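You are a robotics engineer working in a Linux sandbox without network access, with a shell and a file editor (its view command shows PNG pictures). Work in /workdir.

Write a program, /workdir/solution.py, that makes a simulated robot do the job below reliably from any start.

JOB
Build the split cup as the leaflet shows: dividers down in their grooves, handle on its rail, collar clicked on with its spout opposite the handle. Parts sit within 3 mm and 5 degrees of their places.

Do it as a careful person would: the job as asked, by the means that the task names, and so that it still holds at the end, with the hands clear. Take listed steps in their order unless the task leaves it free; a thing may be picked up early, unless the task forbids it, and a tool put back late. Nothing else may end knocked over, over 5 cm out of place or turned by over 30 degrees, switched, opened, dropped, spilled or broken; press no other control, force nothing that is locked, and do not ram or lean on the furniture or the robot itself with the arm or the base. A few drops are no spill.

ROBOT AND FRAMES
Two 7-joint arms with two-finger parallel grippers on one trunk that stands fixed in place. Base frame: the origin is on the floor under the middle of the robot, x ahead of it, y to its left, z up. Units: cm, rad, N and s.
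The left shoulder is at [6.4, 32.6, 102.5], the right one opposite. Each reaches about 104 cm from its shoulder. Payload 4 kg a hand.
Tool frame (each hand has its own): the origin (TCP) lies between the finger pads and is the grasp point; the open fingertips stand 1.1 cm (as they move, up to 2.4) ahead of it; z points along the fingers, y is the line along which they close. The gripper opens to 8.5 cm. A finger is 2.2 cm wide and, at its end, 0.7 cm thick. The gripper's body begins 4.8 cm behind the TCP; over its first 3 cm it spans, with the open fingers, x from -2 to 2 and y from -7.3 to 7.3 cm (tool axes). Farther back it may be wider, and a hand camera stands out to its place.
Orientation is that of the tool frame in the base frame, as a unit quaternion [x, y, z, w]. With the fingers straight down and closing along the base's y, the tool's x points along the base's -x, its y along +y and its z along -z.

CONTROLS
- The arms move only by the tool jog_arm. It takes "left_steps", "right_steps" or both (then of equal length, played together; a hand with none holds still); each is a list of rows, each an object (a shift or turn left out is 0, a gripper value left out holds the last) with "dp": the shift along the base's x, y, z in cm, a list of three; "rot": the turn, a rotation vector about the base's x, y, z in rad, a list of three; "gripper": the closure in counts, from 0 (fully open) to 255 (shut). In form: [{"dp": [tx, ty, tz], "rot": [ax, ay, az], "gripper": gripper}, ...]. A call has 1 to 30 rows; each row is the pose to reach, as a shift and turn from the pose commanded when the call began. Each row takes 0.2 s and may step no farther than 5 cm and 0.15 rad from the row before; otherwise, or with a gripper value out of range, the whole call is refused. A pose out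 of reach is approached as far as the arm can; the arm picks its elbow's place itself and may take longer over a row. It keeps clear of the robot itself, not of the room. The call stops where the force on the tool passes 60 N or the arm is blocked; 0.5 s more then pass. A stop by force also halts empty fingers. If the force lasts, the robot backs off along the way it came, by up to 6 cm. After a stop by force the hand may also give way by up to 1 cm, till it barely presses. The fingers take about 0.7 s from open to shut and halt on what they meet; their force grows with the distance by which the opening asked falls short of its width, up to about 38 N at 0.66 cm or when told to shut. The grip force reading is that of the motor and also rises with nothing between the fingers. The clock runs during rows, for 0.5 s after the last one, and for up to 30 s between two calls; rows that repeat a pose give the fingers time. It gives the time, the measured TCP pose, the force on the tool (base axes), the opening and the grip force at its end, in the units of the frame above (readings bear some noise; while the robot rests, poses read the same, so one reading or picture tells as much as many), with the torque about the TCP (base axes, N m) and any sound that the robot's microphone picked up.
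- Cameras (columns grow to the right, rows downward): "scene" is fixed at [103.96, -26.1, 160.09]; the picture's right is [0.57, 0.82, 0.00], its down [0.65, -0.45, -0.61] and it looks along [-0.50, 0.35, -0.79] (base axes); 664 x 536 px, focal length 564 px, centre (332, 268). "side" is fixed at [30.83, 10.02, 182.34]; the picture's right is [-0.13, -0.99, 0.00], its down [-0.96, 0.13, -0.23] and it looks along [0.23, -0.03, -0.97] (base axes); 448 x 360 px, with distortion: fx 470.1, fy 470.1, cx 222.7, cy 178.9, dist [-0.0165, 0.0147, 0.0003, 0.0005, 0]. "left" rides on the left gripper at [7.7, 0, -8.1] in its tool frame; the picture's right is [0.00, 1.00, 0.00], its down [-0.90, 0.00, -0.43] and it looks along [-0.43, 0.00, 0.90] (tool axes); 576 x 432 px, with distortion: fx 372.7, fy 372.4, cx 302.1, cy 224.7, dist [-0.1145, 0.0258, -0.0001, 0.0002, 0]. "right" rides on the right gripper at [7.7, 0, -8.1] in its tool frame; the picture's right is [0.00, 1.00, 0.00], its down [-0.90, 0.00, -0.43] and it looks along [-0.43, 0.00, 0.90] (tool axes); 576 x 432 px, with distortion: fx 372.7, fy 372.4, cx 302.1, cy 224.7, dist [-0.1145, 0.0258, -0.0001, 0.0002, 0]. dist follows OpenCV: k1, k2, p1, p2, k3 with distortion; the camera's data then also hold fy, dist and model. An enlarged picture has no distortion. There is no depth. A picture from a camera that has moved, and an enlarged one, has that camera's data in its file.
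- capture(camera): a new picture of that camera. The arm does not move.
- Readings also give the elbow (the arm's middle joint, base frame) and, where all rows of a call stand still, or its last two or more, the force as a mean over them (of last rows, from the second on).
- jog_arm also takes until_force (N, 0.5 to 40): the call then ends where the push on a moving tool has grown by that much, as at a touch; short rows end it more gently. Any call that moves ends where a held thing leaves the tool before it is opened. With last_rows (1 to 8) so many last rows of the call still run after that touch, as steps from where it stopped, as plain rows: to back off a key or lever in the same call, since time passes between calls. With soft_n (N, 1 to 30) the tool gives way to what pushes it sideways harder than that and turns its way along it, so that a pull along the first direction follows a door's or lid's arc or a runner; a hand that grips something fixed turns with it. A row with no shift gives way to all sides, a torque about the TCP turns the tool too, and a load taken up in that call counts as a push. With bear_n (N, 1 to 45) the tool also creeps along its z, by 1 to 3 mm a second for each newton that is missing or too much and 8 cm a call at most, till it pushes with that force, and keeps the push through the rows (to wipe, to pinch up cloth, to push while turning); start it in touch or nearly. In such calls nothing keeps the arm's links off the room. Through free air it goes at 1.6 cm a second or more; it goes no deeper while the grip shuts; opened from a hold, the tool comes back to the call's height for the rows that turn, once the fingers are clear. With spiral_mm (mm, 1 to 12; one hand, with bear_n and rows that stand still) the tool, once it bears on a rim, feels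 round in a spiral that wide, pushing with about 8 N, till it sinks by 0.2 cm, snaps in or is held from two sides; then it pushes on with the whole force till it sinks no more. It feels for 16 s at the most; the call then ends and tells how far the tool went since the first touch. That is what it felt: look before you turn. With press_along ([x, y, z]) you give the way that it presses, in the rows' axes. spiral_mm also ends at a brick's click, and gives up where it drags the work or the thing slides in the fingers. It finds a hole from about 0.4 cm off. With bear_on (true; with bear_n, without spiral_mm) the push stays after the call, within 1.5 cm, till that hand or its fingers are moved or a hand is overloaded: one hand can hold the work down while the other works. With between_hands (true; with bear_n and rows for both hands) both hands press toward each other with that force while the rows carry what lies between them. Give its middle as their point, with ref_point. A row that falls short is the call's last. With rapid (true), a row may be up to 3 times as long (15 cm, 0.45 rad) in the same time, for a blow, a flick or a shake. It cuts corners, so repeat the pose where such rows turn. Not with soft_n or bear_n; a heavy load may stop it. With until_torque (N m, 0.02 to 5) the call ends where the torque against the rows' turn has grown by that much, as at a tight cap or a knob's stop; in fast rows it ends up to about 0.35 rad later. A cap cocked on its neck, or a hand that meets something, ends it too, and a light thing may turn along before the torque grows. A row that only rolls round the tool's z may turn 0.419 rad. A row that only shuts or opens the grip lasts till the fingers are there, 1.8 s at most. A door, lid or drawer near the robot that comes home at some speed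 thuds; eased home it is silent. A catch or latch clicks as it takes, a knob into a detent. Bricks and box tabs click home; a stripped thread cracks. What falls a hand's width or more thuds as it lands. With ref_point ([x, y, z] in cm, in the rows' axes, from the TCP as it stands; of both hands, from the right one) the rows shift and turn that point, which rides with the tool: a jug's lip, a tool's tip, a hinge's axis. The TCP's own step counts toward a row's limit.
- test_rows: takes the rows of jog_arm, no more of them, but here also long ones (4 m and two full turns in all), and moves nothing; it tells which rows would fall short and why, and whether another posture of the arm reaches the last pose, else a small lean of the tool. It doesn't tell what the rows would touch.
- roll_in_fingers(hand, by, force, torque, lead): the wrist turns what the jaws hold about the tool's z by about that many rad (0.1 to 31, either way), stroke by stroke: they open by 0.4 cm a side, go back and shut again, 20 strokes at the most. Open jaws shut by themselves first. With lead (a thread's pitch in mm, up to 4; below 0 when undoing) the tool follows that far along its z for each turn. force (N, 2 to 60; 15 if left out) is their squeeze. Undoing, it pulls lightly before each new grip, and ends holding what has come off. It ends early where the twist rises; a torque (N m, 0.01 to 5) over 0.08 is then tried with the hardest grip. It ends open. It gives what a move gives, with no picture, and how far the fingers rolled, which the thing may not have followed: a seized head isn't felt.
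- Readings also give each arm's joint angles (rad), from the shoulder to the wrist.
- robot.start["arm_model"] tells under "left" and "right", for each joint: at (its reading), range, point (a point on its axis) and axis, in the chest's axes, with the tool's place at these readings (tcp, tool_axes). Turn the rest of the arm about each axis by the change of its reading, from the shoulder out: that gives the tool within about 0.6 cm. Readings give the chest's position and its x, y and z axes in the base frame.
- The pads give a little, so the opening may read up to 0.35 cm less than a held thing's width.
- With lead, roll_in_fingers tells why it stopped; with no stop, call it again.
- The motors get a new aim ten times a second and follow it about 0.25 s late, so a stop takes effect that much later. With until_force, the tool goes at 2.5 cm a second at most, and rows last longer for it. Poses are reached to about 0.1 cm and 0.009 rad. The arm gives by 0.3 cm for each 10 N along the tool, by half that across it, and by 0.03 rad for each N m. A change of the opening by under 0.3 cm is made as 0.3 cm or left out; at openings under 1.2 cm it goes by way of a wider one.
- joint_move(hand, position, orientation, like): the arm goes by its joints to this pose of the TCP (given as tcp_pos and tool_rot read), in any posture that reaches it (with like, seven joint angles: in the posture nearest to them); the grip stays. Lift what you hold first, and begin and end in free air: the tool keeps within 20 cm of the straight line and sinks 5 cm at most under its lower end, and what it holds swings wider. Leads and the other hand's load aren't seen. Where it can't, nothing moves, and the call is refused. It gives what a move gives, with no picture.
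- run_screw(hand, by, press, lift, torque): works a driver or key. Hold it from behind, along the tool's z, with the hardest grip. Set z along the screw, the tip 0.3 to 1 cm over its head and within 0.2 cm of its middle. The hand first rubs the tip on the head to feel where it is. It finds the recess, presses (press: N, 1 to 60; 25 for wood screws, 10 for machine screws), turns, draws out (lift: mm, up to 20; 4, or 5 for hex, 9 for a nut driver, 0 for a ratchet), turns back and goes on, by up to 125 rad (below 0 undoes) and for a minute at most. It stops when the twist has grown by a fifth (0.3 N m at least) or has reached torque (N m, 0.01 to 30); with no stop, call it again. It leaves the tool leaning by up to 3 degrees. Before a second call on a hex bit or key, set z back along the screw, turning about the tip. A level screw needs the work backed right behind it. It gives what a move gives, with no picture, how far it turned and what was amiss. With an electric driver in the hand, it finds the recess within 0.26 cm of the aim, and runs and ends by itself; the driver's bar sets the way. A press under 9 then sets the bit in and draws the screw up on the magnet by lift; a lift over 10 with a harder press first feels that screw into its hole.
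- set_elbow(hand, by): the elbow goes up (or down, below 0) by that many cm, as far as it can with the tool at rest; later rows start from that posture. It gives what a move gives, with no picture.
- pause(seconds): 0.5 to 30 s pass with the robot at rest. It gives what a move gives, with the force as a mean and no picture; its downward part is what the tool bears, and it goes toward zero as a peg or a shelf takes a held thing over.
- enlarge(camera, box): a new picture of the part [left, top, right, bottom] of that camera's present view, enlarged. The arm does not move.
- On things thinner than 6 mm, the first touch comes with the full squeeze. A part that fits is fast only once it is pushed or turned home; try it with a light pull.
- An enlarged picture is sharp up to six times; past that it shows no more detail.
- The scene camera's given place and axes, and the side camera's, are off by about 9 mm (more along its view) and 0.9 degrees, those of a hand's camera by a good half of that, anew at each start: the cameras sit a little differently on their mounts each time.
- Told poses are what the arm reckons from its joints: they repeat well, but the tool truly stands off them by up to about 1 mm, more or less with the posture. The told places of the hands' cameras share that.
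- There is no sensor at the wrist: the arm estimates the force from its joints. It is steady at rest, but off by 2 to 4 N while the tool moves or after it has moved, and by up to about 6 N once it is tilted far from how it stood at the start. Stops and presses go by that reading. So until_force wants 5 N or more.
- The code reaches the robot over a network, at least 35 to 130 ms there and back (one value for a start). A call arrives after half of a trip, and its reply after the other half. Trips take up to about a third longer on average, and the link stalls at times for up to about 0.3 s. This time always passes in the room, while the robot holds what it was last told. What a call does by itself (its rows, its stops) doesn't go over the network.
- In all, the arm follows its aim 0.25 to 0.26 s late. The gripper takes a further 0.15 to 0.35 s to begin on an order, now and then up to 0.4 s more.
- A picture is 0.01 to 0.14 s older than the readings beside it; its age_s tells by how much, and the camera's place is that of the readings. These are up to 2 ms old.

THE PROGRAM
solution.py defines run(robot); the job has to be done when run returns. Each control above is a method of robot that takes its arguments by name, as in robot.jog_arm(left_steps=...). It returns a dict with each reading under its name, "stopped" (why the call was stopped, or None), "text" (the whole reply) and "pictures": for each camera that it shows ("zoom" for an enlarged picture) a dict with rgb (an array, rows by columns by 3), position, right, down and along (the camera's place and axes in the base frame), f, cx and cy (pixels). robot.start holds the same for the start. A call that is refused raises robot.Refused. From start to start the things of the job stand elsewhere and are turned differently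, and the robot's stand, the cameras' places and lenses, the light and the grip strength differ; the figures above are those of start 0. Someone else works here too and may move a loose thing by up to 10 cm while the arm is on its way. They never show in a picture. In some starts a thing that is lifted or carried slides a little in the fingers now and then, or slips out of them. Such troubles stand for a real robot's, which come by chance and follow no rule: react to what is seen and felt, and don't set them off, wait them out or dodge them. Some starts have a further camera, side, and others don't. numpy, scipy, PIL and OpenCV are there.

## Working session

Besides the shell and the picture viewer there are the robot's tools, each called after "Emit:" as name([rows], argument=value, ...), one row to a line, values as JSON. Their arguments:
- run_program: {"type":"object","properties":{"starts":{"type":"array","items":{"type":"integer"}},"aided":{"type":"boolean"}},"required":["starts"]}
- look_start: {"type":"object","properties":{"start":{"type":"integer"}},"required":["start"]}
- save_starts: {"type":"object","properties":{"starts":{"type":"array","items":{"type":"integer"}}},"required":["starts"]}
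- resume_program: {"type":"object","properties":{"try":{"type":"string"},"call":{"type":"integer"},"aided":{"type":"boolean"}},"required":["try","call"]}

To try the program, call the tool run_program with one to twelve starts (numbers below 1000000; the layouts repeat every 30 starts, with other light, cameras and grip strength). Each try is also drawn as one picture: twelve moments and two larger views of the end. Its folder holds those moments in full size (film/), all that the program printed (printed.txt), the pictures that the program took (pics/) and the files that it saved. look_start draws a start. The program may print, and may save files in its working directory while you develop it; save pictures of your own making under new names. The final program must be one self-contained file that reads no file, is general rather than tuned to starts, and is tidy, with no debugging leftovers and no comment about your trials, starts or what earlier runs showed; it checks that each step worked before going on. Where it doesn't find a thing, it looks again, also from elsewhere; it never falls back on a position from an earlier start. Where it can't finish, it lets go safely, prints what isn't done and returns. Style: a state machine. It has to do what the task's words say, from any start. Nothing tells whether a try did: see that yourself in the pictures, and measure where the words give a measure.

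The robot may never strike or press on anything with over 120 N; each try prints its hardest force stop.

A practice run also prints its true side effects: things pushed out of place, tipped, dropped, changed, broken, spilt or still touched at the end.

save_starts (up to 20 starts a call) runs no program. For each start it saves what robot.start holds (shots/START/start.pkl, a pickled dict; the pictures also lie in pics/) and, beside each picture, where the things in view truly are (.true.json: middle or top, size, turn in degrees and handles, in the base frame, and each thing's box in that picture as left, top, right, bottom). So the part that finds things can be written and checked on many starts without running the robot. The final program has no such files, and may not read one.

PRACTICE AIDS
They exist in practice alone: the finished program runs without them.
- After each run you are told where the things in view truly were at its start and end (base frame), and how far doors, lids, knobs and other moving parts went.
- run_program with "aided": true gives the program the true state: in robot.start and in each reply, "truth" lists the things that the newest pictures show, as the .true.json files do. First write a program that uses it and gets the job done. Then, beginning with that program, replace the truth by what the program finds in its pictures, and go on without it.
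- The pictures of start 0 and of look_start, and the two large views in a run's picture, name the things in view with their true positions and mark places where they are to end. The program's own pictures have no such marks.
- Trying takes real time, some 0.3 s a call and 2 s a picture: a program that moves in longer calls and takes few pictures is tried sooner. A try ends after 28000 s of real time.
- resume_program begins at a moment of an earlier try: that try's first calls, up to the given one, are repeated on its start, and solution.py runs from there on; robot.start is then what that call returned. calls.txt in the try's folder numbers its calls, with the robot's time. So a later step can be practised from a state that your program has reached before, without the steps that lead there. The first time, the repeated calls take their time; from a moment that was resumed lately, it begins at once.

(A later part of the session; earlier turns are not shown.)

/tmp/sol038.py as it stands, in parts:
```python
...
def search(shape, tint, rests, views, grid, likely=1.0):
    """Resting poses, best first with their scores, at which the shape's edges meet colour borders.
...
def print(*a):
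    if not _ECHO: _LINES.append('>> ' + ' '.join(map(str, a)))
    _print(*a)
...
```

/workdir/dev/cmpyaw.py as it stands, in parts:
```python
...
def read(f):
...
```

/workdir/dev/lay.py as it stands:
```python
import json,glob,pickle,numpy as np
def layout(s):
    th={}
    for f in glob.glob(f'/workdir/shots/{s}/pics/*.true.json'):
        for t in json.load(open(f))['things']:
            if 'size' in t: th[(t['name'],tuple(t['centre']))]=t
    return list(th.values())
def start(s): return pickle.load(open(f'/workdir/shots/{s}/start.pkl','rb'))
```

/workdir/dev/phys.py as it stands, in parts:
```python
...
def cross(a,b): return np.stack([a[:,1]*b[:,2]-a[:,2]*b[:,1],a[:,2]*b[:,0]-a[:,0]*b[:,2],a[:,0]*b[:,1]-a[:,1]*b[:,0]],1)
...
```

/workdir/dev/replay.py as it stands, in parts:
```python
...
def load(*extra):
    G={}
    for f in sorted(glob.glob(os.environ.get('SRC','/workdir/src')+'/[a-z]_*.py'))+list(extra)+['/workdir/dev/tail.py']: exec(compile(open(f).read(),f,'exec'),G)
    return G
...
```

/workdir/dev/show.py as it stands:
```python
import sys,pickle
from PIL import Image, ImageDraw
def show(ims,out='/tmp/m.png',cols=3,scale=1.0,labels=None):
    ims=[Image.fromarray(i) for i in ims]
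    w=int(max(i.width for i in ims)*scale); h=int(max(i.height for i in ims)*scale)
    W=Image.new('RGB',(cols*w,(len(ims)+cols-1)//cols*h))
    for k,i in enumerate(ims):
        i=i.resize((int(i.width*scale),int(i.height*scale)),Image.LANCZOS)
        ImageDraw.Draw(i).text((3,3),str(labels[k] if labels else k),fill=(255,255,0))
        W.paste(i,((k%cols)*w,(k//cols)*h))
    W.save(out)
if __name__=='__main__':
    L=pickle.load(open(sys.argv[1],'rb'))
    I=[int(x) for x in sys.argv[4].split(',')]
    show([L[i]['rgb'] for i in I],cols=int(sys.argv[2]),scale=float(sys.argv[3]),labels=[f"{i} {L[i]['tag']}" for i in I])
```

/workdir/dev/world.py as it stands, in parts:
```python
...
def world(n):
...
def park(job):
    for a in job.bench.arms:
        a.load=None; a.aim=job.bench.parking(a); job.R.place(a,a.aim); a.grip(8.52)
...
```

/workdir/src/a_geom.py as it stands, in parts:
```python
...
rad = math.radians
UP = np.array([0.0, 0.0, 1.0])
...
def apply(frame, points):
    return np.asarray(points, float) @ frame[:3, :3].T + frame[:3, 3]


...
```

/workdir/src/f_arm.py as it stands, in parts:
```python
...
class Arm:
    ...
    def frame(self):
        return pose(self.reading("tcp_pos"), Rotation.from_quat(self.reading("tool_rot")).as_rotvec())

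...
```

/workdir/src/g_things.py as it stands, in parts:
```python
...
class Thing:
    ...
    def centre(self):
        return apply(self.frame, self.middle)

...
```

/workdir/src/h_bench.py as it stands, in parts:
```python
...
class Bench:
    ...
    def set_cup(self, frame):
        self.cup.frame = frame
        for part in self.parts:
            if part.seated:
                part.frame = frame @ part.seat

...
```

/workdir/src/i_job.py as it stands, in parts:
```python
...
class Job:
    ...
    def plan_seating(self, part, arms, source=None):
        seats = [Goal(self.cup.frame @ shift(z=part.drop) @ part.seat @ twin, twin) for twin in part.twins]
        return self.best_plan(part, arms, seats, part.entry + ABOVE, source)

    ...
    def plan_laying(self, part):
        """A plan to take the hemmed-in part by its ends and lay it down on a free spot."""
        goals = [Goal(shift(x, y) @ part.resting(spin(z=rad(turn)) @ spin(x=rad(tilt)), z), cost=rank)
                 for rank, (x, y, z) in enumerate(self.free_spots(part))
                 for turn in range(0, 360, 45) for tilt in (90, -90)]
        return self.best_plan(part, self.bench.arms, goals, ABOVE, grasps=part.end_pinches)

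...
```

```bash
cd /workdir && cat > dev/cover.py <<'E'
"""python3 dev/cover.py OUT STEP IN...: which rest poses the planner can deal with."""
from world import *
import pickle,time,collections
W={}
def setup(r):
    if r['n'] not in W:
        job=world(r['n']); W[r['n']]=(job,[p.frame for p in job.bench.parts])
    job,fr=W[r['n']]; b=job.bench; park(job)
    for k,(p,f) in enumerate(zip(b.parts,fr)): p.frame,p.seated=f,k<r['k']
    b.set_cup(r['cup']); job.cup.seat=r['cup']; p=job.thing=b.parts[r['k']]; p.frame=max((r['rest']@t for t in p.twins),key=lambda f:f[2,2])
    return job,p
def plan(job,p):
    if hasattr(job,'plan_part'): return job.plan_part(p)
    return job.plan_seating(p,job.bench.arms) or (job.plan_hand_over if p.pinches else job.plan_standing)(p) or job.plan_laying(p)
def kind(job,p,pl):
    if pl is None: return 'NONE'
    if hasattr(pl.goal,'then'): return pl.goal.then.__name__
    return 'align' if pl.goal.twin is not None else 'hand_over' if pl.grasp in p.pinches else 'set_down'
if __name__=='__main__':
    R=sum((pickle.load(open(f,'rb')) for f in sys.argv[3:]),[])[::int(sys.argv[2])]; out=[]
    for r in R:
        job,p=setup(r); t0=time.time(); ks=[]
        if p.centre[2]<75: continue
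        for _ in range(3):
            pl=plan(job,p); ks.append(kind(job,p,pl))
            if len(ks)==1 and pl: r['grasp']=(pl.grasp.width,pl.grasp.frame,pl.cost)
            if ks[-1]!='set_down': break
            p.frame=pl.goal.frame
        r['kind']='>'.join(ks); r['time']=time.time()-t0; out.append(r); pickle.dump(out,open(sys.argv[1],'wb'))
E
cat > dev/covstat.py <<'E'
from world import *
import pickle,collections
np.set_printoptions(suppress=True,precision=1,linewidth=170)
R=sum((pickle.load(open(f,'rb')) for f in sys.argv[1:]),[])
for name,ks in(('div',range(4)),('handle',[4])):
    S=[r for r in R if r['k'] in ks]; C=collections.Counter(r['kind'] for r in S)
    print(name,len(S),{k:f"{v} ({100*v/len(S):.0f}%, {np.mean([r['time'] for r in S if r['kind']==k]):.1f}s)" for k,v in C.most_common()})
    print('  ',collections.Counter((r['kind'].split('>')[0],round(r['grasp'][0],1)) for r in S if 'grasp' in r).most_common())
E
cd dev; (timeout 500 python3 cover.py /tmp/ph/c0.pkl 5 /tmp/ph/a0.pkl & timeout 500 python3 cover.py /tmp/ph/c1.pkl 5 /tmp/ph/a1.pkl; wait); python3 covstat.py /tmp/ph/c?.pkl
```

```text
div 310 {'hand_over': '188 (61%, 1.3s)', 'align': '49 (16%, 0.0s)', 'set_down>hand_over': '44 (14%, 2.4s)', 'NONE': '16 (5%, 1.2s)', 'set_down>set_down>set_down': '11 (4%, 9.4s)', 'set_down>set_down>hand_over': '2 (1%, 7.5s)'}
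   [(('hand_over', 8.0), 89), (('hand_over', 6.2), 77), (('set_down', 7.9), 57), (('align', 0.2), 30), (('align', 2.6), 19), (('hand_over', 0.2), 14), (('hand_over', 7.5), 4), (('hand_over', 5.8), 4)]
handle 62 {'set_down>align': '29 (47%, 5.9s)', 'align': '18 (29%, 0.3s)', 'NONE': '15 (24%, 21.1s)'}
   [(('set_down', 4.2), 26), (('align', 1.6), 18), (('set_down', 1.6), 3)]
```

```bash
cd /workdir && cat > dev/covdraw.py <<'E'
"""python3 dev/covdraw.py KIND_REGEX div|handle FILES: draws rest poses."""
from cover import *
from show import show
import cv2,re,itertools
from scipy.spatial import ConvexHull
COL={'teal':(30,150,170),'pink':(200,40,110),'purple':(90,50,180),'grey':(100,105,115),'white':(235,235,225)}
def render(job,part,az=200,el=45,size=300,scale=9,extra=()):
    b=job.bench; d=np.array([math.cos(rad(az))*math.cos(rad(el)),math.sin(rad(az))*math.cos(rad(el)),math.sin(rad(el))]); u=G['unit'](np.cross(UP,d)); v=np.cross(u,d); M=np.stack([u,v,d]); c=part.centre
    box=lambda *a:np.array(list(itertools.product(*a)),float)
    S=[(box((b.edge,b.edge+23.4),(-70,70),(74,76)),(190,190,180))]+[(apply(f,box((-12,12),(-9,9),(0,.9))),(190,150,90)) for f in job.boards]+[(apply(f,box((-2.2,2.2),(-1.1,1.1),(0,2.4))),(170,130,70)) for f in b.slots]
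    for t in [b.cup]+b.parts: S+=[(apply(t.frame,s),(255,200,0) if t is part else COL[t.tint]) for s in t.shape.solids]
    im=np.full((size,size,3),40,np.uint8); Z=np.full((size,size),-1e9); yy,xx=(np.indices((size,size))-size/2)/scale
    for s,col in S+list(extra):
        q=(s-c)@M.T; h=ConvexHull(q)
        for tri,e in zip(h.simplices,h.equations):
            if e[2]>0.02:
                m=np.zeros((size,size),np.uint8); cv2.fillConvexPoly(m,(q[tri,:2]*scale+size/2).round().astype(np.int32),1); m=m>0
                z=np.clip(-(e[0]*xx[m]+e[1]*yy[m]+e[3])/e[2],q[tri,2].min(),q[tri,2].max()); k=z>Z[m]; m[m]=k; Z[m]=z[k]; im[m]=np.array(col)*(0.6+0.4*np.dot(e[:3],(-0.4,-0.6,0.69)))
    return im
if __name__=='__main__':
    R=[r for f in sys.argv[3:] for r in pickle.load(open(f,'rb')) if re.search(sys.argv[1],r['kind']) and (r['k']==4)==(sys.argv[2]=='handle')][:20]; ims=[];lab=[]
    for i,r in enumerate(R):
        job,p=setup(r); ims.append(render(job,p,az=150 if p.centre[1]>job.cup.centre[1] else 230)); lab.append(f"{i} L{r['n']} k{r['k']} {(p.centre-(job.bench.edge,0,76)).round(1)} t{math.degrees(math.acos(np.clip(p.frame[2,2],-1,1))):.0f}")
    show(ims,cols=5,labels=lab)
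E
cd dev; python3 covdraw.py NONE div /tmp/ph/c?.pkl; cp /tmp/m.png /tmp/m1.png;  python3 covdraw.py NONE handle /tmp/ph/c?.pkl
```

```text
(no output)
```

View /tmp/m1.png

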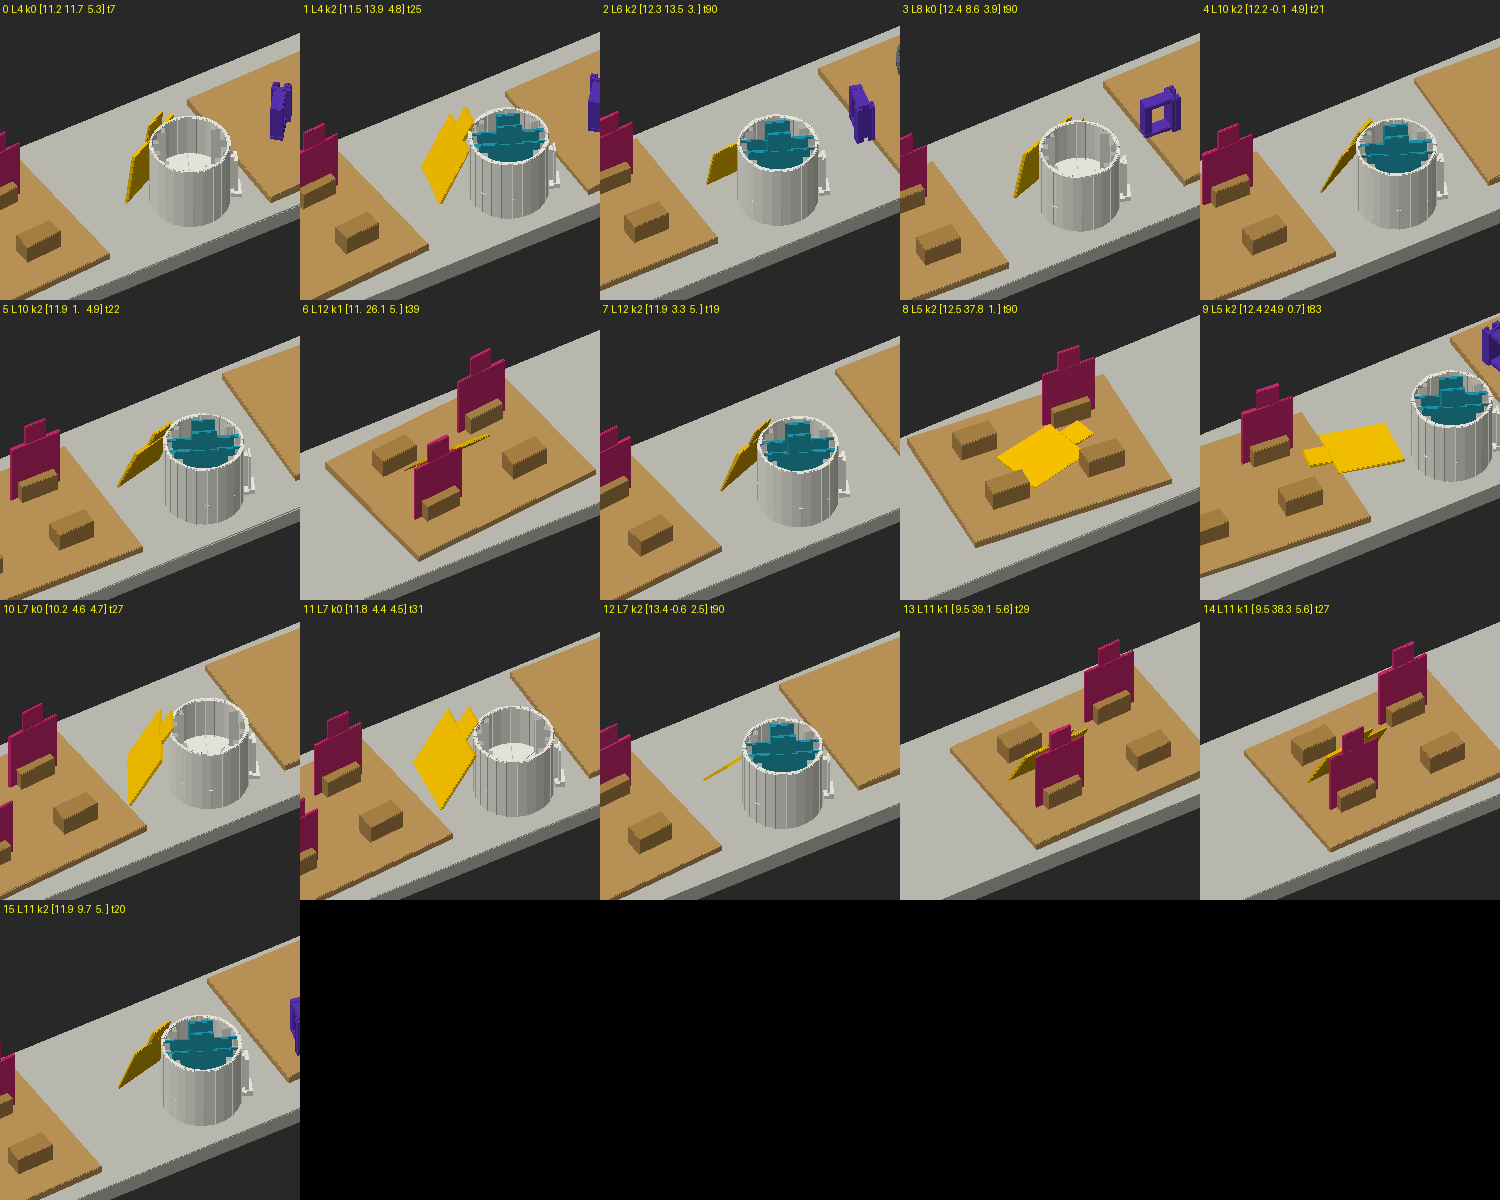

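View /tmp/m.png

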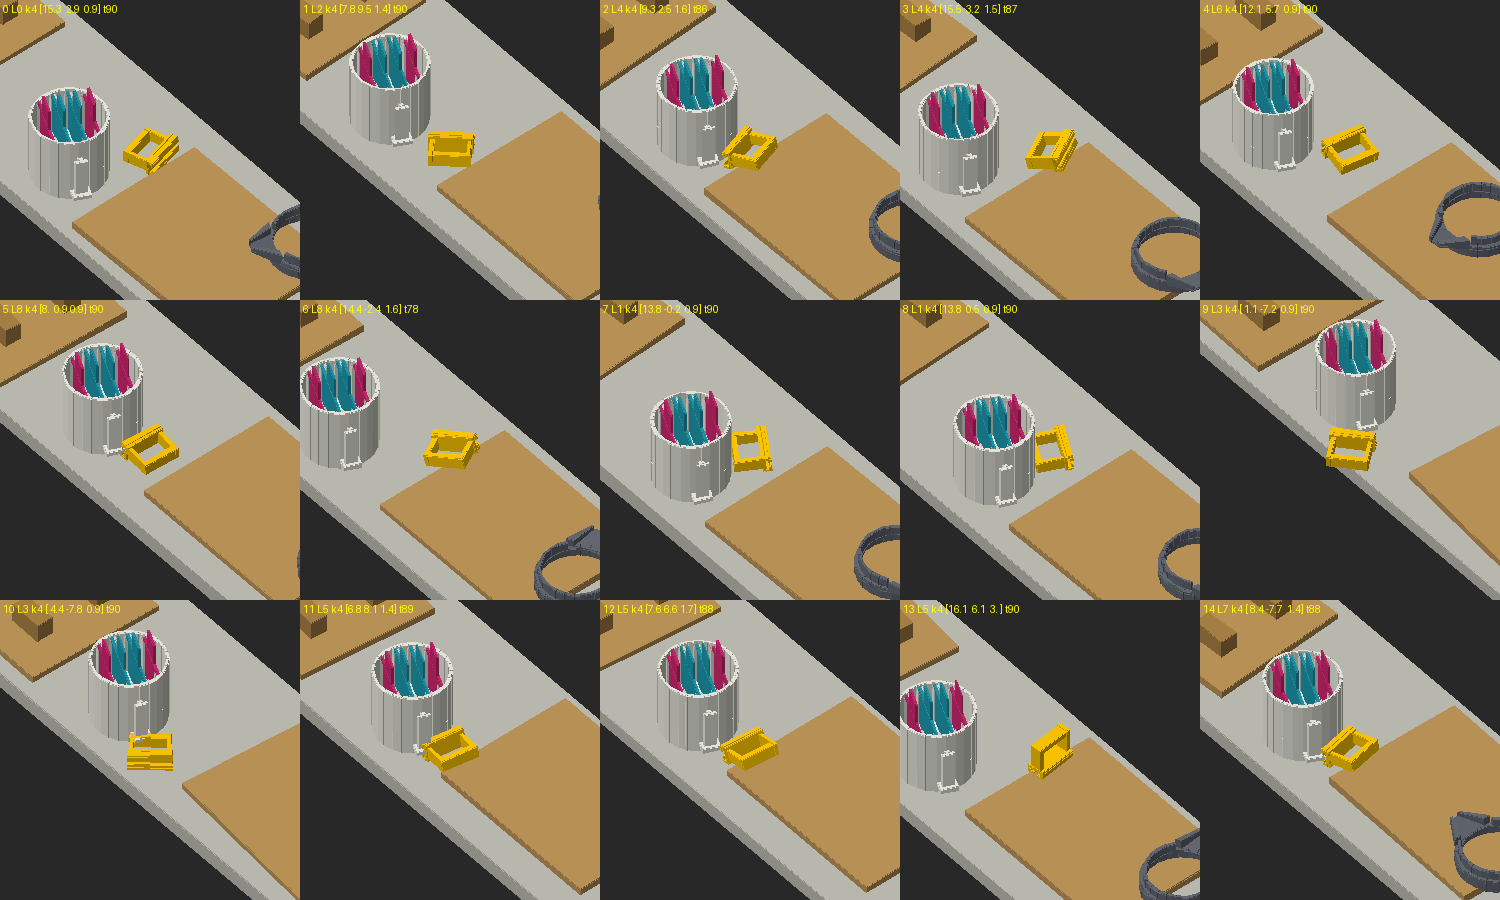

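```bash
cd /workdir && for r in runs/03[5-9]_* runs/040_*; do [ -f $r/notes.txt ] && python3 - $r <<'E'
import sys,re
t=open(sys.argv[1]+'/notes.txt').read().split('\n')
for i,l in enumerate(t):
    if '] pinch' in l:
        g=lambda k:next((re.sub(' +',' ',x) for x in t[i::-1] if k in x),'')
        nxt=next((x for x in t[i:] if 'setback' in x or 'STATE align' in x or 'set down' in x),'')
        lo=g('] loose'); 
        print(sys.argv[1][5:],re.sub(r'\[[\d.,() ]*\) *\]|\[[\d., ]*,[\d., ]*\]','',lo)[:120],'\n     ',g('] plan')[:85],'|',g('before grasp')[-50:],'\n     ',re.sub(' +',' ',l),'|',re.sub(' +',' ',next(x for x in t[i:] if 'gripped' in x))[:50],'=>',nxt[:60])
E
done
```

```text
035_start28 [49] loose pink divider  [62.46 37.75 78.18] yaw 94.5 tilt 90.0 <off [ 0.05 0.06 -0.02] 0.5 true tilt 90> 
      [49] plan left 9.81 grasp t [-0.25 0.8 3.5 ] r [ 83.74 -58.63 83.74] goal [67.75 40.2 | 2 0.03 -0.04] <off [0.04 0. 0. ] 0.5 true tilt 90> 
      [56] pinch True t [-0.03 -0. 0.26] r [0.29 0.04 0.12] 6.73 [-0.8 -1.7 0.9] | [57] gripped 3.91 29.1 [-5. -2.3 21. ] t [ 0.38 0. => >> setback in pick: the fingers did not close on the pink di
035_start28 [105] loose pink divider  [62.85 38.78 76.92] yaw 92.5 tilt 89.9 <off [ 0.04 0.11 -0.06] 0.5 true tilt 90> 
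      [105] plan left 5.99 grasp t [0. 1.82 3.5 ] r [ 69.28 -69.28 69.28] goal [68.2 41.12  | 04 0.08] <off [-0.02 0.05 -0.03] 0.5 true tilt 90> 
      [112] pinch True t [ 0.03 -0.1 0.28] r [ 0.49 -0.12 -0.14] 7.09 [-0.8 0.7 1.8] | [113] gripped 0.0 24.1 [-1.2 -1.2 2.1] t [ 0.33 -0 => >> setback in pick: the fingers did not close on the pink di
035_start28 [164] loose pink divider  [63.05 38.66 76.91] yaw 94.2 tilt 89.9 <off [ 0.04 0.15 -0.08] 0.2 true tilt 90> 
      [164] plan left 6.76 grasp t [0. 1.82 5.2 ] r [ 69.28 -69.28 69.28] goal [68.34 41.17 | .06 0.14] <off [-0.03 0.1 -0.05] 0.3 true tilt 90> 
      [171] pinch True t [-0.06 -0.11 0.26] r [0.32 0.1 0.03] 7.12 [-0.8 -2.2 1.8] | [172] gripped 6.19 33.6 [-1.5 -0.6 5.3] t [ 0.03 - => >> setback in hand_over: the pink divider has slipped out of
035_start28 [225] loose pink divider  [62.48 39.54 76.98] yaw 65.4 tilt 75.8 <off [ 0.06 0.12 -0.12] 0.4 true tilt 75> 
      [225] plan left 7.59 grasp t [0. 1.99 5.5 ] r [ 76.58 -76.58 64.26] goal [67.2 39.12  | 0.05 0.34] <off [-0. 0.12 -0.09] 0.5 true tilt 75> 
      [232] pinch False t [0.03 0.09 1.33] r [ 0.02 -0.01 0.23] 7.12 [-0.9 -0.9 -0.7] | [233] gripped 6.19 33.6 [-2.7 0. 3.2] t [0.03 0.05 => >> setback in hand_over: the pink divider cannot be handed o
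035_start28 [294] loose pink divider  [62.36 39.46 76.99] yaw 66.0 tilt 75.9 <off [ 0.06 0.09 -0.12] -0.0 true tilt 75> 
      [294] plan left 8.71 grasp t [-0. 1.99 5.5 ] r [ 76.58 76.58 -64.26] goal [67.2 39.12 | 3 0.26] <off [ 0.01 0.06 -0.12] -0.1 true tilt 75> 
      [302] pinch False t [ 0.01 -0.03 1.26] r [-0.07 -0.22 0.09] 7.12 [-0.8 -1.2 -0.2] | [303] gripped 6.19 33.5 [-1.4 -0.8 2.1] t [-0. -0. => [318] STATE align pink divider t 738.1
038_start34 [161] loose teal divider  [65.4 16.52 76.01] yaw 26.9 tilt 90.0 <off [ 0.2 -0.01 -0.1 ] -0.1 true tilt 90> 
      [161] plan left 0.77 grasp t [-2.65 1.39 3.95] r [90. 0. 0.] goal [66.26 16.3 76.18]  |  0.39] <off [ 0.07 -0.01 -0.11] -0.0 true tilt 90> 
      [173] pinch True t [0.07 0.03 0.32] r [-0.21 0.33 -0.21] 8.52 [-0.8 1.8 0.2] | [174] gripped 7.92 37.5 [-0.3 2.6 3.8] t [0.14 0.0 => [179] set down False t [ 0.01 -0.17 -0.02] r [ 0.08  0.02 -0
038_start34 [191] loose teal divider  [66.55 16.26 76.03] yaw -0.4 tilt 90.2 <off [ 0.12 -0.04 -0.08] -0.4 true tilt 90> 
      [191] plan left 8.41 grasp t [0. 1.54 1.58] r [ 61.86 -61.86 73.72] goal [67.16 12.92 |  0.12] <off [ 0.06 -0.05 -0.09] -0.4 true tilt 90> 
      [198] pinch True t [ 0.01 -0. 0.31] r [ 0.34 -0.01 -0.06] 8.52 [-0.3 1.2 -0.2] | [199] gripped 8.0 36.5 [-2.6 2.3 5.6] t [-0.03 -0. => [212] STATE align teal divider t 320.6
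038_start38 [159] loose teal divider  [68.93 13.64 76.43] yaw -118.8 tilt 87.5 <off [ 0.08 -0.13 -0.04] 0.2 true tilt 87> 
      [159] plan left 3.7 grasp t [-2.87 1.56 3.95] r [89.75 7.85 7.85] goal [72.29 16.3 76 | 15 -0.2 ] <off [ 0. -0.08 -0.04] 0.4 true tilt 87> 
      [166] pinch True t [-0.04 -0. 0.49] r [-0.39 0.21 0.38] 8.52 [ 1.1 0.9 -1.3] | [167] gripped 7.87 36.2 [0.8 0.3 3. ] t [-0. -0.01 => [174] set down True t [ 0.01  0.12 -0.03] r [ 0.36  0.38 -0.
038_start38 [237] loose teal divider  [70.03 18.2 76.04] yaw 1.3 tilt 89.6 <off [ 0.05 -0.1 -0.02] 0.3 true tilt 90> 
      [237] plan left 4.17 grasp t [0. 1.36 1.8 ] r [ 69.28 -69.28 69.28] goal [70.39 13.92 | . -0. ] <off [-0.02 -0.11 -0.01] 0.3 true tilt 90> 
      [244] pinch True t [-0.02 -0.07 0.28] r [ 0.24 0.19 -0.14] 8.52 [ 2. 1.7 -3.4] | [245] gripped 7.99 36.6 [ 1.2 1.4 -1. ] t [ 0.04 - => [258] STATE align teal divider t 347.7
038_start40 [153] loose teal divider  [58.79 5.71 76.79] yaw 51.5 tilt 93.1 <off [ 0.15 -0.07 -0.1 ] -0.5 true tilt 93> 
      [153] plan right 4.94 grasp t [-0. 1.36 5.2 ] r [ 69.28 69.28 -69.28] goal [61.48 -1. |  -0.05] <off [ 0.1 -0.05 -0.22] -0.5 true tilt 93> 
      [165] pinch True t [0.1 0.07 0.26] r [-0.23 -0.32 -0.11] 8.51 [-0.5 -2.3 1.7] | [166] gripped 7.99 39.7 [-0.7 0.6 4.5] t [ 0.17 0. => >> setback in hand_over: the teal divider has slipped out of
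038_start40 [266] loose teal divider  [63.64 6.12 76.04] yaw -3.6 tilt 90.0 <off [ 0.21 -0.07 -0.06] 0.4 true tilt 90> 
      [266] plan left 2.39 grasp t [0. 1.36 3.5 ] r [ 69.28 -69.28 69.28] goal [63.88 1.92  | 3 -0.08] <off [ 0.07 0.01 -0.04] 0.3 true tilt 90> 
      [274] pinch True t [ 0.12 -0.01 0.31] r [-0.04 -0.32 0.01] 8.51 [-1.7 -0.6 2.9] | [275] gripped 7.99 39.6 [-0.9 -0.5 6.4] t [ 0.06 - => [289] STATE align teal divider t 414.1
038_start43 [200] loose teal divider  [62.59 17.77 76.89] yaw 3.6 tilt 47.0 <off [ 0.05 0.1 -0.1 ] -0.4 true tilt 47> 
      [200] plan left 7.25 grasp t [-0.01 0.13 5.2 ] r [ 54.34 77.6 -54.34] goal [62.85 16. | 6 0.12] <off [ 0.03 0.06 -0.09] -0.3 true tilt 47> 
      [210] pinch False t [-0.05 -0.07 1.25] r [ 0.24 0.07 -0.05] 8.52 [ 1.7 1.5 -0.5] | [211] gripped 7.15 27.3 [2. 0. 2.2] t [-0.15 -0.01 => >> setback in hand_over: no clear way for the left arm to [6
038_start43 [269] loose teal divider  [62.88 17.93 76.89] yaw -2.0 tilt 52.2 <off [ 0.05 0.04 -0.06] 0.0 true tilt 52> 
      [269] plan left 7.77 grasp t [-0. 1.66 5.63] r [ 83.74 83.74 -58.63] goal [63.65 15.6 | .1 -0.01] <off [ 0.03 -0. 0.02] -0.0 true tilt 52> 
      [277] pinch False t [-0.01 0.1 1.12] r [-0.06 0.06 0.21] 8.47 [-0.3 -1.3 0.4] | [278] gripped 8.04 39.5 [-0.2 -1.3 1.1] t [0. 0.1  => [291] STATE align teal divider t 477.1
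038_start43 [389] loose pink divider  [65.72 22.12 76.85] yaw 84.4 tilt 25.8 <off [ 0.02 0.09 -0.08] -0.6 true tilt 26> 
      [389] plan left 10.84 grasp t [0.24 1.06 5.39] r [ 96.49 67.56 -74.04] goal [68.02 24 | 5 0.11] <off [ 0.02 0.01 -0.03] -0.5 true tilt 26> 
      [397] pinch False t [ 0.08 -0.02 1.23] r [ 0.08 0.23 -0.31] 6.72 [ 1.3 -0.1 2.2] | [398] gripped 5.88 39.7 [1.2 0.1 2.9] t [ 0.07 -0. => [412] STATE align pink divider t 674.2
038_start46 [250] loose pink divider  [62.22 5.26 75.89] yaw 60.0 tilt 89.8 <off [ 0.11 0.12 -0.19] 0.0 true tilt 90> 
      [250] plan left 0.8 grasp t [2.65 1.39 3.95] r [90. 0. 0.] goal [63.32 6.75 76.03] ya | 0.14 0.85] <off [ 0.01 0. -0.03] 0.2 true tilt 90> 
      [260] pinch True t [-0.04 0.04 0.37] r [-0.05 -0.35 0.16] 8.51 [-0.8 0.3 3. ] | [261] gripped 7.88 40.8 [-0.9 1.5 2.7] t [-0. 0.06 => >> setback in set_down: the pink divider has slipped out of 
038_start46 [314] loose pink divider  [64.15 5.1 75.99] yaw 43.2 tilt 90.0 <off [ 0.18 0.04 -0.11] 0.2 true tilt 90> 
      [314] plan left 6.47 grasp t [-0. 1.82 5.2 ] r [ 69.28 69.28 -69.28] goal [67.47 3.12 | 2 0.02] <off [ 0.14 -0.07 -0.03] 0.1 true tilt 90> 
      [325] pinch True t [0.04 0.04 0.32] r [-0.22 0.2 -0.22] 7.12 [-0.7 2.1 1.8] | [326] gripped 4.88 0.0 [-1.8 0.8 -0.5] t [-0.31 0. => >> setback in pick: the fingers did not close on the pink di
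038_start46 [379] loose pink divider  [63.92 4.65 76.02] yaw 42.9 tilt 90.0 <off [ 0.12 0.06 -0.08] -0.1 true tilt 90> 
      [379] plan left 7.94 grasp t [-0. 1.82 5.2 ] r [ 69.28 69.28 -69.28] goal [67.47 3.12 | 2 0.13] <off [ 0.06 0.07 -0.19] -0.2 true tilt 90> 
      [390] pinch True t [-0.02 0.08 0.16] r [-0.26 -0.07 -0.03] 7.12 [-1. 1.8 2.9] | [391] gripped 6.19 41.1 [-1.1 1.6 3.7] t [-0.1 -0. => >> setback in pick: the right arm did not get to [67. -7. 89
038_start46 [498] loose pink divider  [65.06 -0.66 75.99] yaw 7.0 tilt 83.5 <off [-0.08 0.01 -0.11] 0.0 true tilt 84> 
      [498] plan left 6.75 grasp t [-0. 1.82 5.2 ] r [ 69.28 69.28 -69.28] goal [66.96 -1.0 | 0.04 0.35] <off [ 0.04 0. -0.13] 0.1 true tilt 84> 
      [512] pinch False t [0.04 0.18 0.71] r [-0.48 0.16 0.2 ] 7.2 [-0.5 1.9 6.9] | [513] gripped 6.19 41.0 [1.3 2.5 7.5] t [0.02 0.49 => [527] STATE align pink divider t 773.6
040_start53 [245] loose pink divider  [66.11 30.03 77.18] yaw -163.9 tilt 71.6 <off [ 0.1 0.02 -0.05] 0.1 true tilt 72> 
      [245] plan left 12.55 grasp t [-0. 2.09 5.79] r [ 83.74 83.74 -58.63] goal [65.49 36. | 05 0.02] <off [ 0.06 0.05 -0.05] 0.1 true tilt 72> 
      [252] pinch False t [-0.02 0.04 1.2 ] r [0.02 0. 0.03] 7.1 [-0.8 0.4 -0.6] | [253] gripped 6.19 35.6 [-0.6 0.5 0. ] t [-0.02 0. => [269] STATE align pink divider t 400.4
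040_start55 [200] loose teal divider  [62.77 40.2 78.39] yaw 108.9 tilt 90.0 <off [ 0.09 0.02 -0.01] -0.1 true tilt 90> 
      [200] plan left 0.4 grasp t [2.65 1.39 3.95] r [90. 0. 0.] goal [69.88 24.75 76.29] y | -0.05] <off [ 0.03 -0.03 -0.04] -0.1 true tilt 90> 
      [210] pinch False t [0.1 0. 1.16] r [-0.07 0.16 0.03] 8.52 [ 0.2 -1.1 1.3] | [211] gripped 7.88 33.2 [ 0.3 -1.4 2.2] t [0.11 0. => [218] set down True t [0.05 0.87 0.02] r [ 0.01 -0.15 -0.01]
040_start55 [228] loose teal divider  [70.12 24.64 76. ] yaw -45.3 tilt 89.6 <off [ 0.15 0.01 -0.07] -0.3 true tilt 90> 
      [228] plan left 3.07 grasp t [2.43 1.56 3.95] r [89.75 7.85 7.85] goal [66.14 26.3 76 | .06 0.37] <off [ 0.07 0. -0.05] -0.2 true tilt 90> 
      [235] pinch True t [-0.03 0.01 0.33] r [0.19 0.03 0.07] 8.52 [ 0.7 -1.1 0.3] | [236] gripped 7.88 33.0 [1. 0.4 3.4] t [ 0.02 -0.2 => [241] set down False t [ 0.01 -0.21 -0.02] r [-0.22  0.01 -0
040_start55 [598] loose teal divider  [66.25 26.56 76.05] yaw 1.0 tilt 90.0 <off [ 0.15 -0.04 -0.05] 0.0 true tilt 90> 
      [598] plan left 3.99 grasp t [0. 1.36 3.5 ] r [ 69.28 -69.28 69.28] goal [65.24 22.92 | 3 -0.02] <off [ 0.08 0.01 -0.04] 0.0 true tilt 90> 
      [607] pinch True t [ 0. -0.01 0.31] r [ 0.09 -0.15 -0.11] 8.52 [ 0.1 -0.2 1.4] | [608] gripped 8.0 32.6 [-0.5 -0.9 3.5] t [-0.03 0. => [621] STATE align teal divider t 941.8
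040_start57 [203] loose teal divider  [59.65 22.13 76.02] yaw -13.3 tilt 90.2 <off [ 0.13 -0.03 -0.1 ] 0.7 true tilt 90> 
      [203] plan left 3.62 grasp t [-0. 1.36 5.2 ] r [ 69.28 69.28 -69.28] goal [59.1 19.92 |  -0.01] <off [ 0.02 -0.04 -0.08] 0.6 true tilt 90> 
      [213] pinch True t [ 0. -0.02 0.3 ] r [-0.15 0.1 -0.12] 8.51 [-0.7 0.8 -0.4] | [214] gripped 7.99 43.7 [-0.7 0.6 5.5] t [-0.05 0. => >> setback in hand_over: the teal divider has slipped out of
040_start57 [263] loose teal divider  [63.11 24.75 76.95] yaw -8.4 tilt 94.8 <off [ 0.13 0.03 -0.1 ] 0.6 true tilt 95> 
      [263] plan left 0.94 grasp t [-2.65 1.39 3.95] r [90. 0. 0.] goal [60.39 23.3 76.14]  | 01 0.13] <off [ 0.06 0.02 -0.07] 0.5 true tilt 95> 
      [270] pinch True t [ 0.05 -0.08 0.52] r [ 0.52 0.11 -0.11] 8.51 [-1. -0.2 2.2] | [271] gripped 7.96 43.8 [0. 1.7 5.8] t [ 0.18 -0.1 => >> setback in pick: the teal divider has slipped out of the 
040_start57 [317] loose teal divider  [62.72 25.08 76.99] yaw -9.4 tilt 95.0 <off [ 0.05 0.07 -0.07] 0.6 true tilt 95> 
      [317] plan left 5.24 grasp t [-0. 1.36 5.2 ] r [ 69.28 69.28 -69.28] goal [59.1 19.92 | 03 0.04] <off [-0.01 0.02 -0.08] 0.6 true tilt 95> 
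      [326] pinch True t [-0.06 0.09 0.69] r [-0.23 -0.14 0.1 ] 8.55 [-0.2 0.6 1.9] | [327] gripped 7.99 43.9 [ 1.4 -0.3 4.3] t [-0.06 0 => [344] STATE align teal divider t 520.5
040_start57 [442] loose pink divider  [54.05 37.89 77. ] yaw -73.9 tilt 90.2 <off [ 0.06 0.13 -0.01] 0.1 true tilt 90> 
      [442] plan left 0.66 grasp t [2.65 1.39 3.95] r [90. 0. 0.] goal [65.29 19. 76.14] ya | 0.06 0.06] <off [0.02 0.09 0.01] 0.1 true tilt 90> 
      [449] pinch True t [ 0.03 -0.02 0.42] r [-0.2 0.06 0.01] 8.51 [0.1 0.9 0.9] | [450] gripped 6.03 4.7 [4.9 1.8 9.7] t [ 0.02 -0.4 => >> setback in pick: the fingers did not close on the pink di
040_start57 [498] loose pink divider  [53.3 37.66 76.98] yaw -75.0 tilt 90.2 <off [ 0.08 0.08 -0.04] 0.0 true tilt 90> 
      [498] plan left 0.69 grasp t [-2.65 1.39 3.95] r [ 0. 127.28 -127.28] goal [54.29 19. |  -0.38] <off [ 0.03 -0.01 -0.03] 0.1 true tilt 90> 
      [506] pinch True t [-0.04 -0.02 0.43] r [-0.34 -0.1 -0.1 ] 8.51 [-1.3 0.5 1.2] | [507] gripped 7.92 43.5 [1.6 1.2 6.4] t [-0. 0.22  => [516] set down True t [-0.02 -0.03  0.14] r [-0.56 -0.27  0.
040_start57 [528] loose pink divider  [54.44 18.97 76.08] yaw -91.2 tilt 90.2 <off [ 0.04 0.09 -0.04] -0.2 true tilt 90> 
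      [528] plan left 2.27 grasp t [-2.65 1.39 3.95] r [ 0. 127.28 -127.28] goal [54.29 19. | -0.91] <off [-0.04 -0.02 -0.03] -0.2 true tilt 90> 
      [538] pinch True t [-0.07 0.01 0.39] r [0.06 0.05 0.29] 8.51 [ 0.8 -0.3 1.2] | [539] gripped 7.88 44.1 [1.1 0.3 5.8] t [-0.07 0.1 => [545] set down True t [-0.02 -0.05 -0.05] r [0.06 0.29 0.05]
040_start57 [556] loose pink divider  [54.41 19.15 76.07] yaw -90.0 tilt 90.1 <off [ 0.11 0.04 -0.04] 0.0 true tilt 90> 
      [556] plan left 2.82 grasp t [2.43 1.56 3.95] r [ -10.68 122.05 -122.05] goal [54.29  | -0.92] <off [ 0.04 -0.09 -0.04] -0.1 true tilt 90> 
      [566] pinch True t [ 0.08 -0.01 0.33] r [ 0.13 -0.21 0.01] 8.51 [0. 1. 0.8] | [567] gripped 7.88 44.2 [-1.7 1.2 5.9] t [ 0.07 -0 => [573] set down True t [ 0.01 -0.01  0.  ] r [ 0.38 -0.11 -0.
040_start57 [584] loose pink divider  [54.32 19.1 76.08] yaw -90.3 tilt 90.1 <off [ 0.12 0.03 -0.03] -0.3 true tilt 90> 
      [584] plan left 2.88 grasp t [-2.43 1.56 3.95] r [ -10.68 -122.05 122.05] goal [54.29 | -0.97] <off [ 0.07 -0.09 -0.08] -0.5 true tilt 90> 
      [594] pinch True t [-0.05 -0.02 0.31] r [ 0.36 -0.18 -0.15] 8.51 [0.1 1.3 0.8] | [595] gripped 7.88 43.6 [-1.1 0.1 5.4] t [-0.03 0. => [601] set down True t [-0.01 -0.06 -0.15] r [0.12 0.13 0.17]
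040_start57 [612] loose pink divider  [54.36 19.23 76.09] yaw -89.7 tilt 90.2 <off [ 0.06 0.11 -0.03] 0.3 true tilt 90> 
      [612] plan left 2.9 grasp t [-2.87 1.56 3.95] r [89.75 7.85 7.85] goal [52.74 15.25 7 | 4 -0.2 ] <off [ 0.01 0.06 -0.01] 0.3 true tilt 90> 
      [619] pinch True t [-0.08 0.06 0.29] r [-0.1 0.48 0.07] 8.51 [-0.2 1.1 1.4] | [620] gripped 6.55 0.3 [-0.3 0.5 1. ] t [-0.01 -0. => >> setback in pick: the fingers did not close on the pink di
040_start57 [669] loose pink divider  [54.95 18.9 76.07] yaw -92.4 tilt 90.2 <off [ 0.05 0.12 -0.05] 0.6 true tilt 90> 
      [669] plan left 2.92 grasp t [-2.87 1.56 3.95] r [ -10.68 122.05 -122.05] goal [54.29 | .04 -1.1 ] <off [-0.02 0. -0.03] 0.7 true tilt 90> 
      [679] pinch True t [-0.05 0.08 0.39] r [-0.07 0.05 0.02] 8.51 [-0.1 0.8 2.2] | [680] gripped 6.51 0.1 [-1.1 0.6 1.2] t [-0.04 0.2 => >> setback in pick: the fingers did not close on the pink di
040_start57 [734] loose pink divider  [55.74 18.43 76.09] yaw -95.9 tilt 90.2 <off [ 0.07 0.07 -0.03] 0.1 true tilt 90> 
      [734] plan left 3.75 grasp t [-2.65 1.39 3.95] r [ 0. 127.28 -127.28] goal [55.29 19. | 0.1 -1.13] <off [-0. -0.05 -0. ] 0.2 true tilt 90> 
      [744] pinch True t [0.03 0.07 0.36] r [ 0.19 0.07 -0.16] 8.51 [-0.7 0.7 1.2] | [745] gripped 7.92 43.2 [0.5 0.1 5.3] t [0.05 0.16 => >> setback in set_down: the pink divider has slipped out of 
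040_start57 [799] loose pink divider  [54.55 18.87 76.06] yaw -87.7 tilt 90.2 <off [ 0.16 0.06 -0.06] 0.3 true tilt 90> 
      [799] plan left 4.4 grasp t [-2.43 1.56 3.95] r [ -10.68 -122.05 122.05] goal [54.29  |  -0.94] <off [ 0.08 -0.07 -0.06] 0.2 true tilt 90> 
      [809] pinch True t [-0.01 0.01 0.32] r [ 0.15 -0.09 -0.1 ] 8.51 [0.1 1.2 1.1] | [810] gripped 7.88 43.7 [-1. 0.2 5.1] t [-0.05 0.0 => >> setback in set_down: the pink divider has slipped out of 
040_start57 [861] loose pink divider  [52.49 19.22 76.06] yaw -86.4 tilt 90.2 <off [ 0.1 0.09 -0.06] 0.6 true tilt 90> 
      [861] plan right 10.22 grasp t [-0. 2.09 5.79] r [ 83.74 83.74 -58.63] goal [48.99 16 | 1 -0.05] <off [-0.01 0.07 -0.03] 0.5 true tilt 90> 
      [873] pinch True t [ 0.11 -0.05 0.33] r [ 0.77 -0.07 0.08] 7.1 [-0.4 -1.4 0.2] | [874] gripped 6.22 43.8 [ 0.8 -1.7 3.2] t [ 0.21 - => [890] STATE align pink divider t 1340.7
040_start64 [155] loose teal divider  [63.89 14.28 76.47] yaw 135.8 tilt 90.2 <off [ 0.09 0.08 -0.15] -0.2 true tilt 90> 
      [155] plan left 5.66 grasp t [0. 1.36 3.5 ] r [ 69.28 -69.28 69.28] goal [65.28 16.92 |  -0.02] <off [-0.01 0.01 -0.14] -0.2 true tilt 90> 
      [163] pinch True t [0.03 0.16 0.17] r [-0.67 0.18 0.03] 8.52 [1.3 0.9 4.3] | [164] gripped 7.99 42.8 [1.5 0.1 3.7] t [-0.03 0.2 => >> setback in pick: the teal divider has slipped out of the 
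040_start64 [211] loose teal divider  [62.7 13.08 76.04] yaw 139.7 tilt 90.4 <off [ 0.13 0.02 -0.09] 0.7 true tilt 90> 
      [211] plan left 6.17 grasp t [0. 1.36 1.8 ] r [ 69.28 -69.28 69.28] goal [65.28 16.92 | 5 0.1 ] <off [ 0.08 -0.02 -0.08] 0.7 true tilt 90> 
      [221] pinch True t [-0.03 -0.01 0.24] r [-0.12 -0.28 0.02] 8.52 [1.3 0.9 1. ] | [222] gripped 7.99 42.6 [0.2 0.2 5.4] t [-0. 0.03  => >> setback in hand_over: the teal divider has slipped out of
040_start64 [272] loose teal divider  [62.3 11.67 75.99] yaw 142.6 tilt 90.3 <off [ 0.12 0.08 -0.14] 0.6 true tilt 90> 
      [272] plan left 7.23 grasp t [0. 1.36 3.5 ] r [ 69.28 -69.28 69.28] goal [65.28 16.92 | 1 -0.02] <off [ 0.02 0.03 -0.11] 0.6 true tilt 90> 
      [283] pinch True t [0.08 0.04 0.22] r [-0.14 -0.3 -0.27] 8.52 [0.2 1.4 2.2] | [284] gripped 7.99 42.9 [-0.3 2.2 7.1] t [ 0.04 0. => [297] STATE align teal divider t 437.3
```

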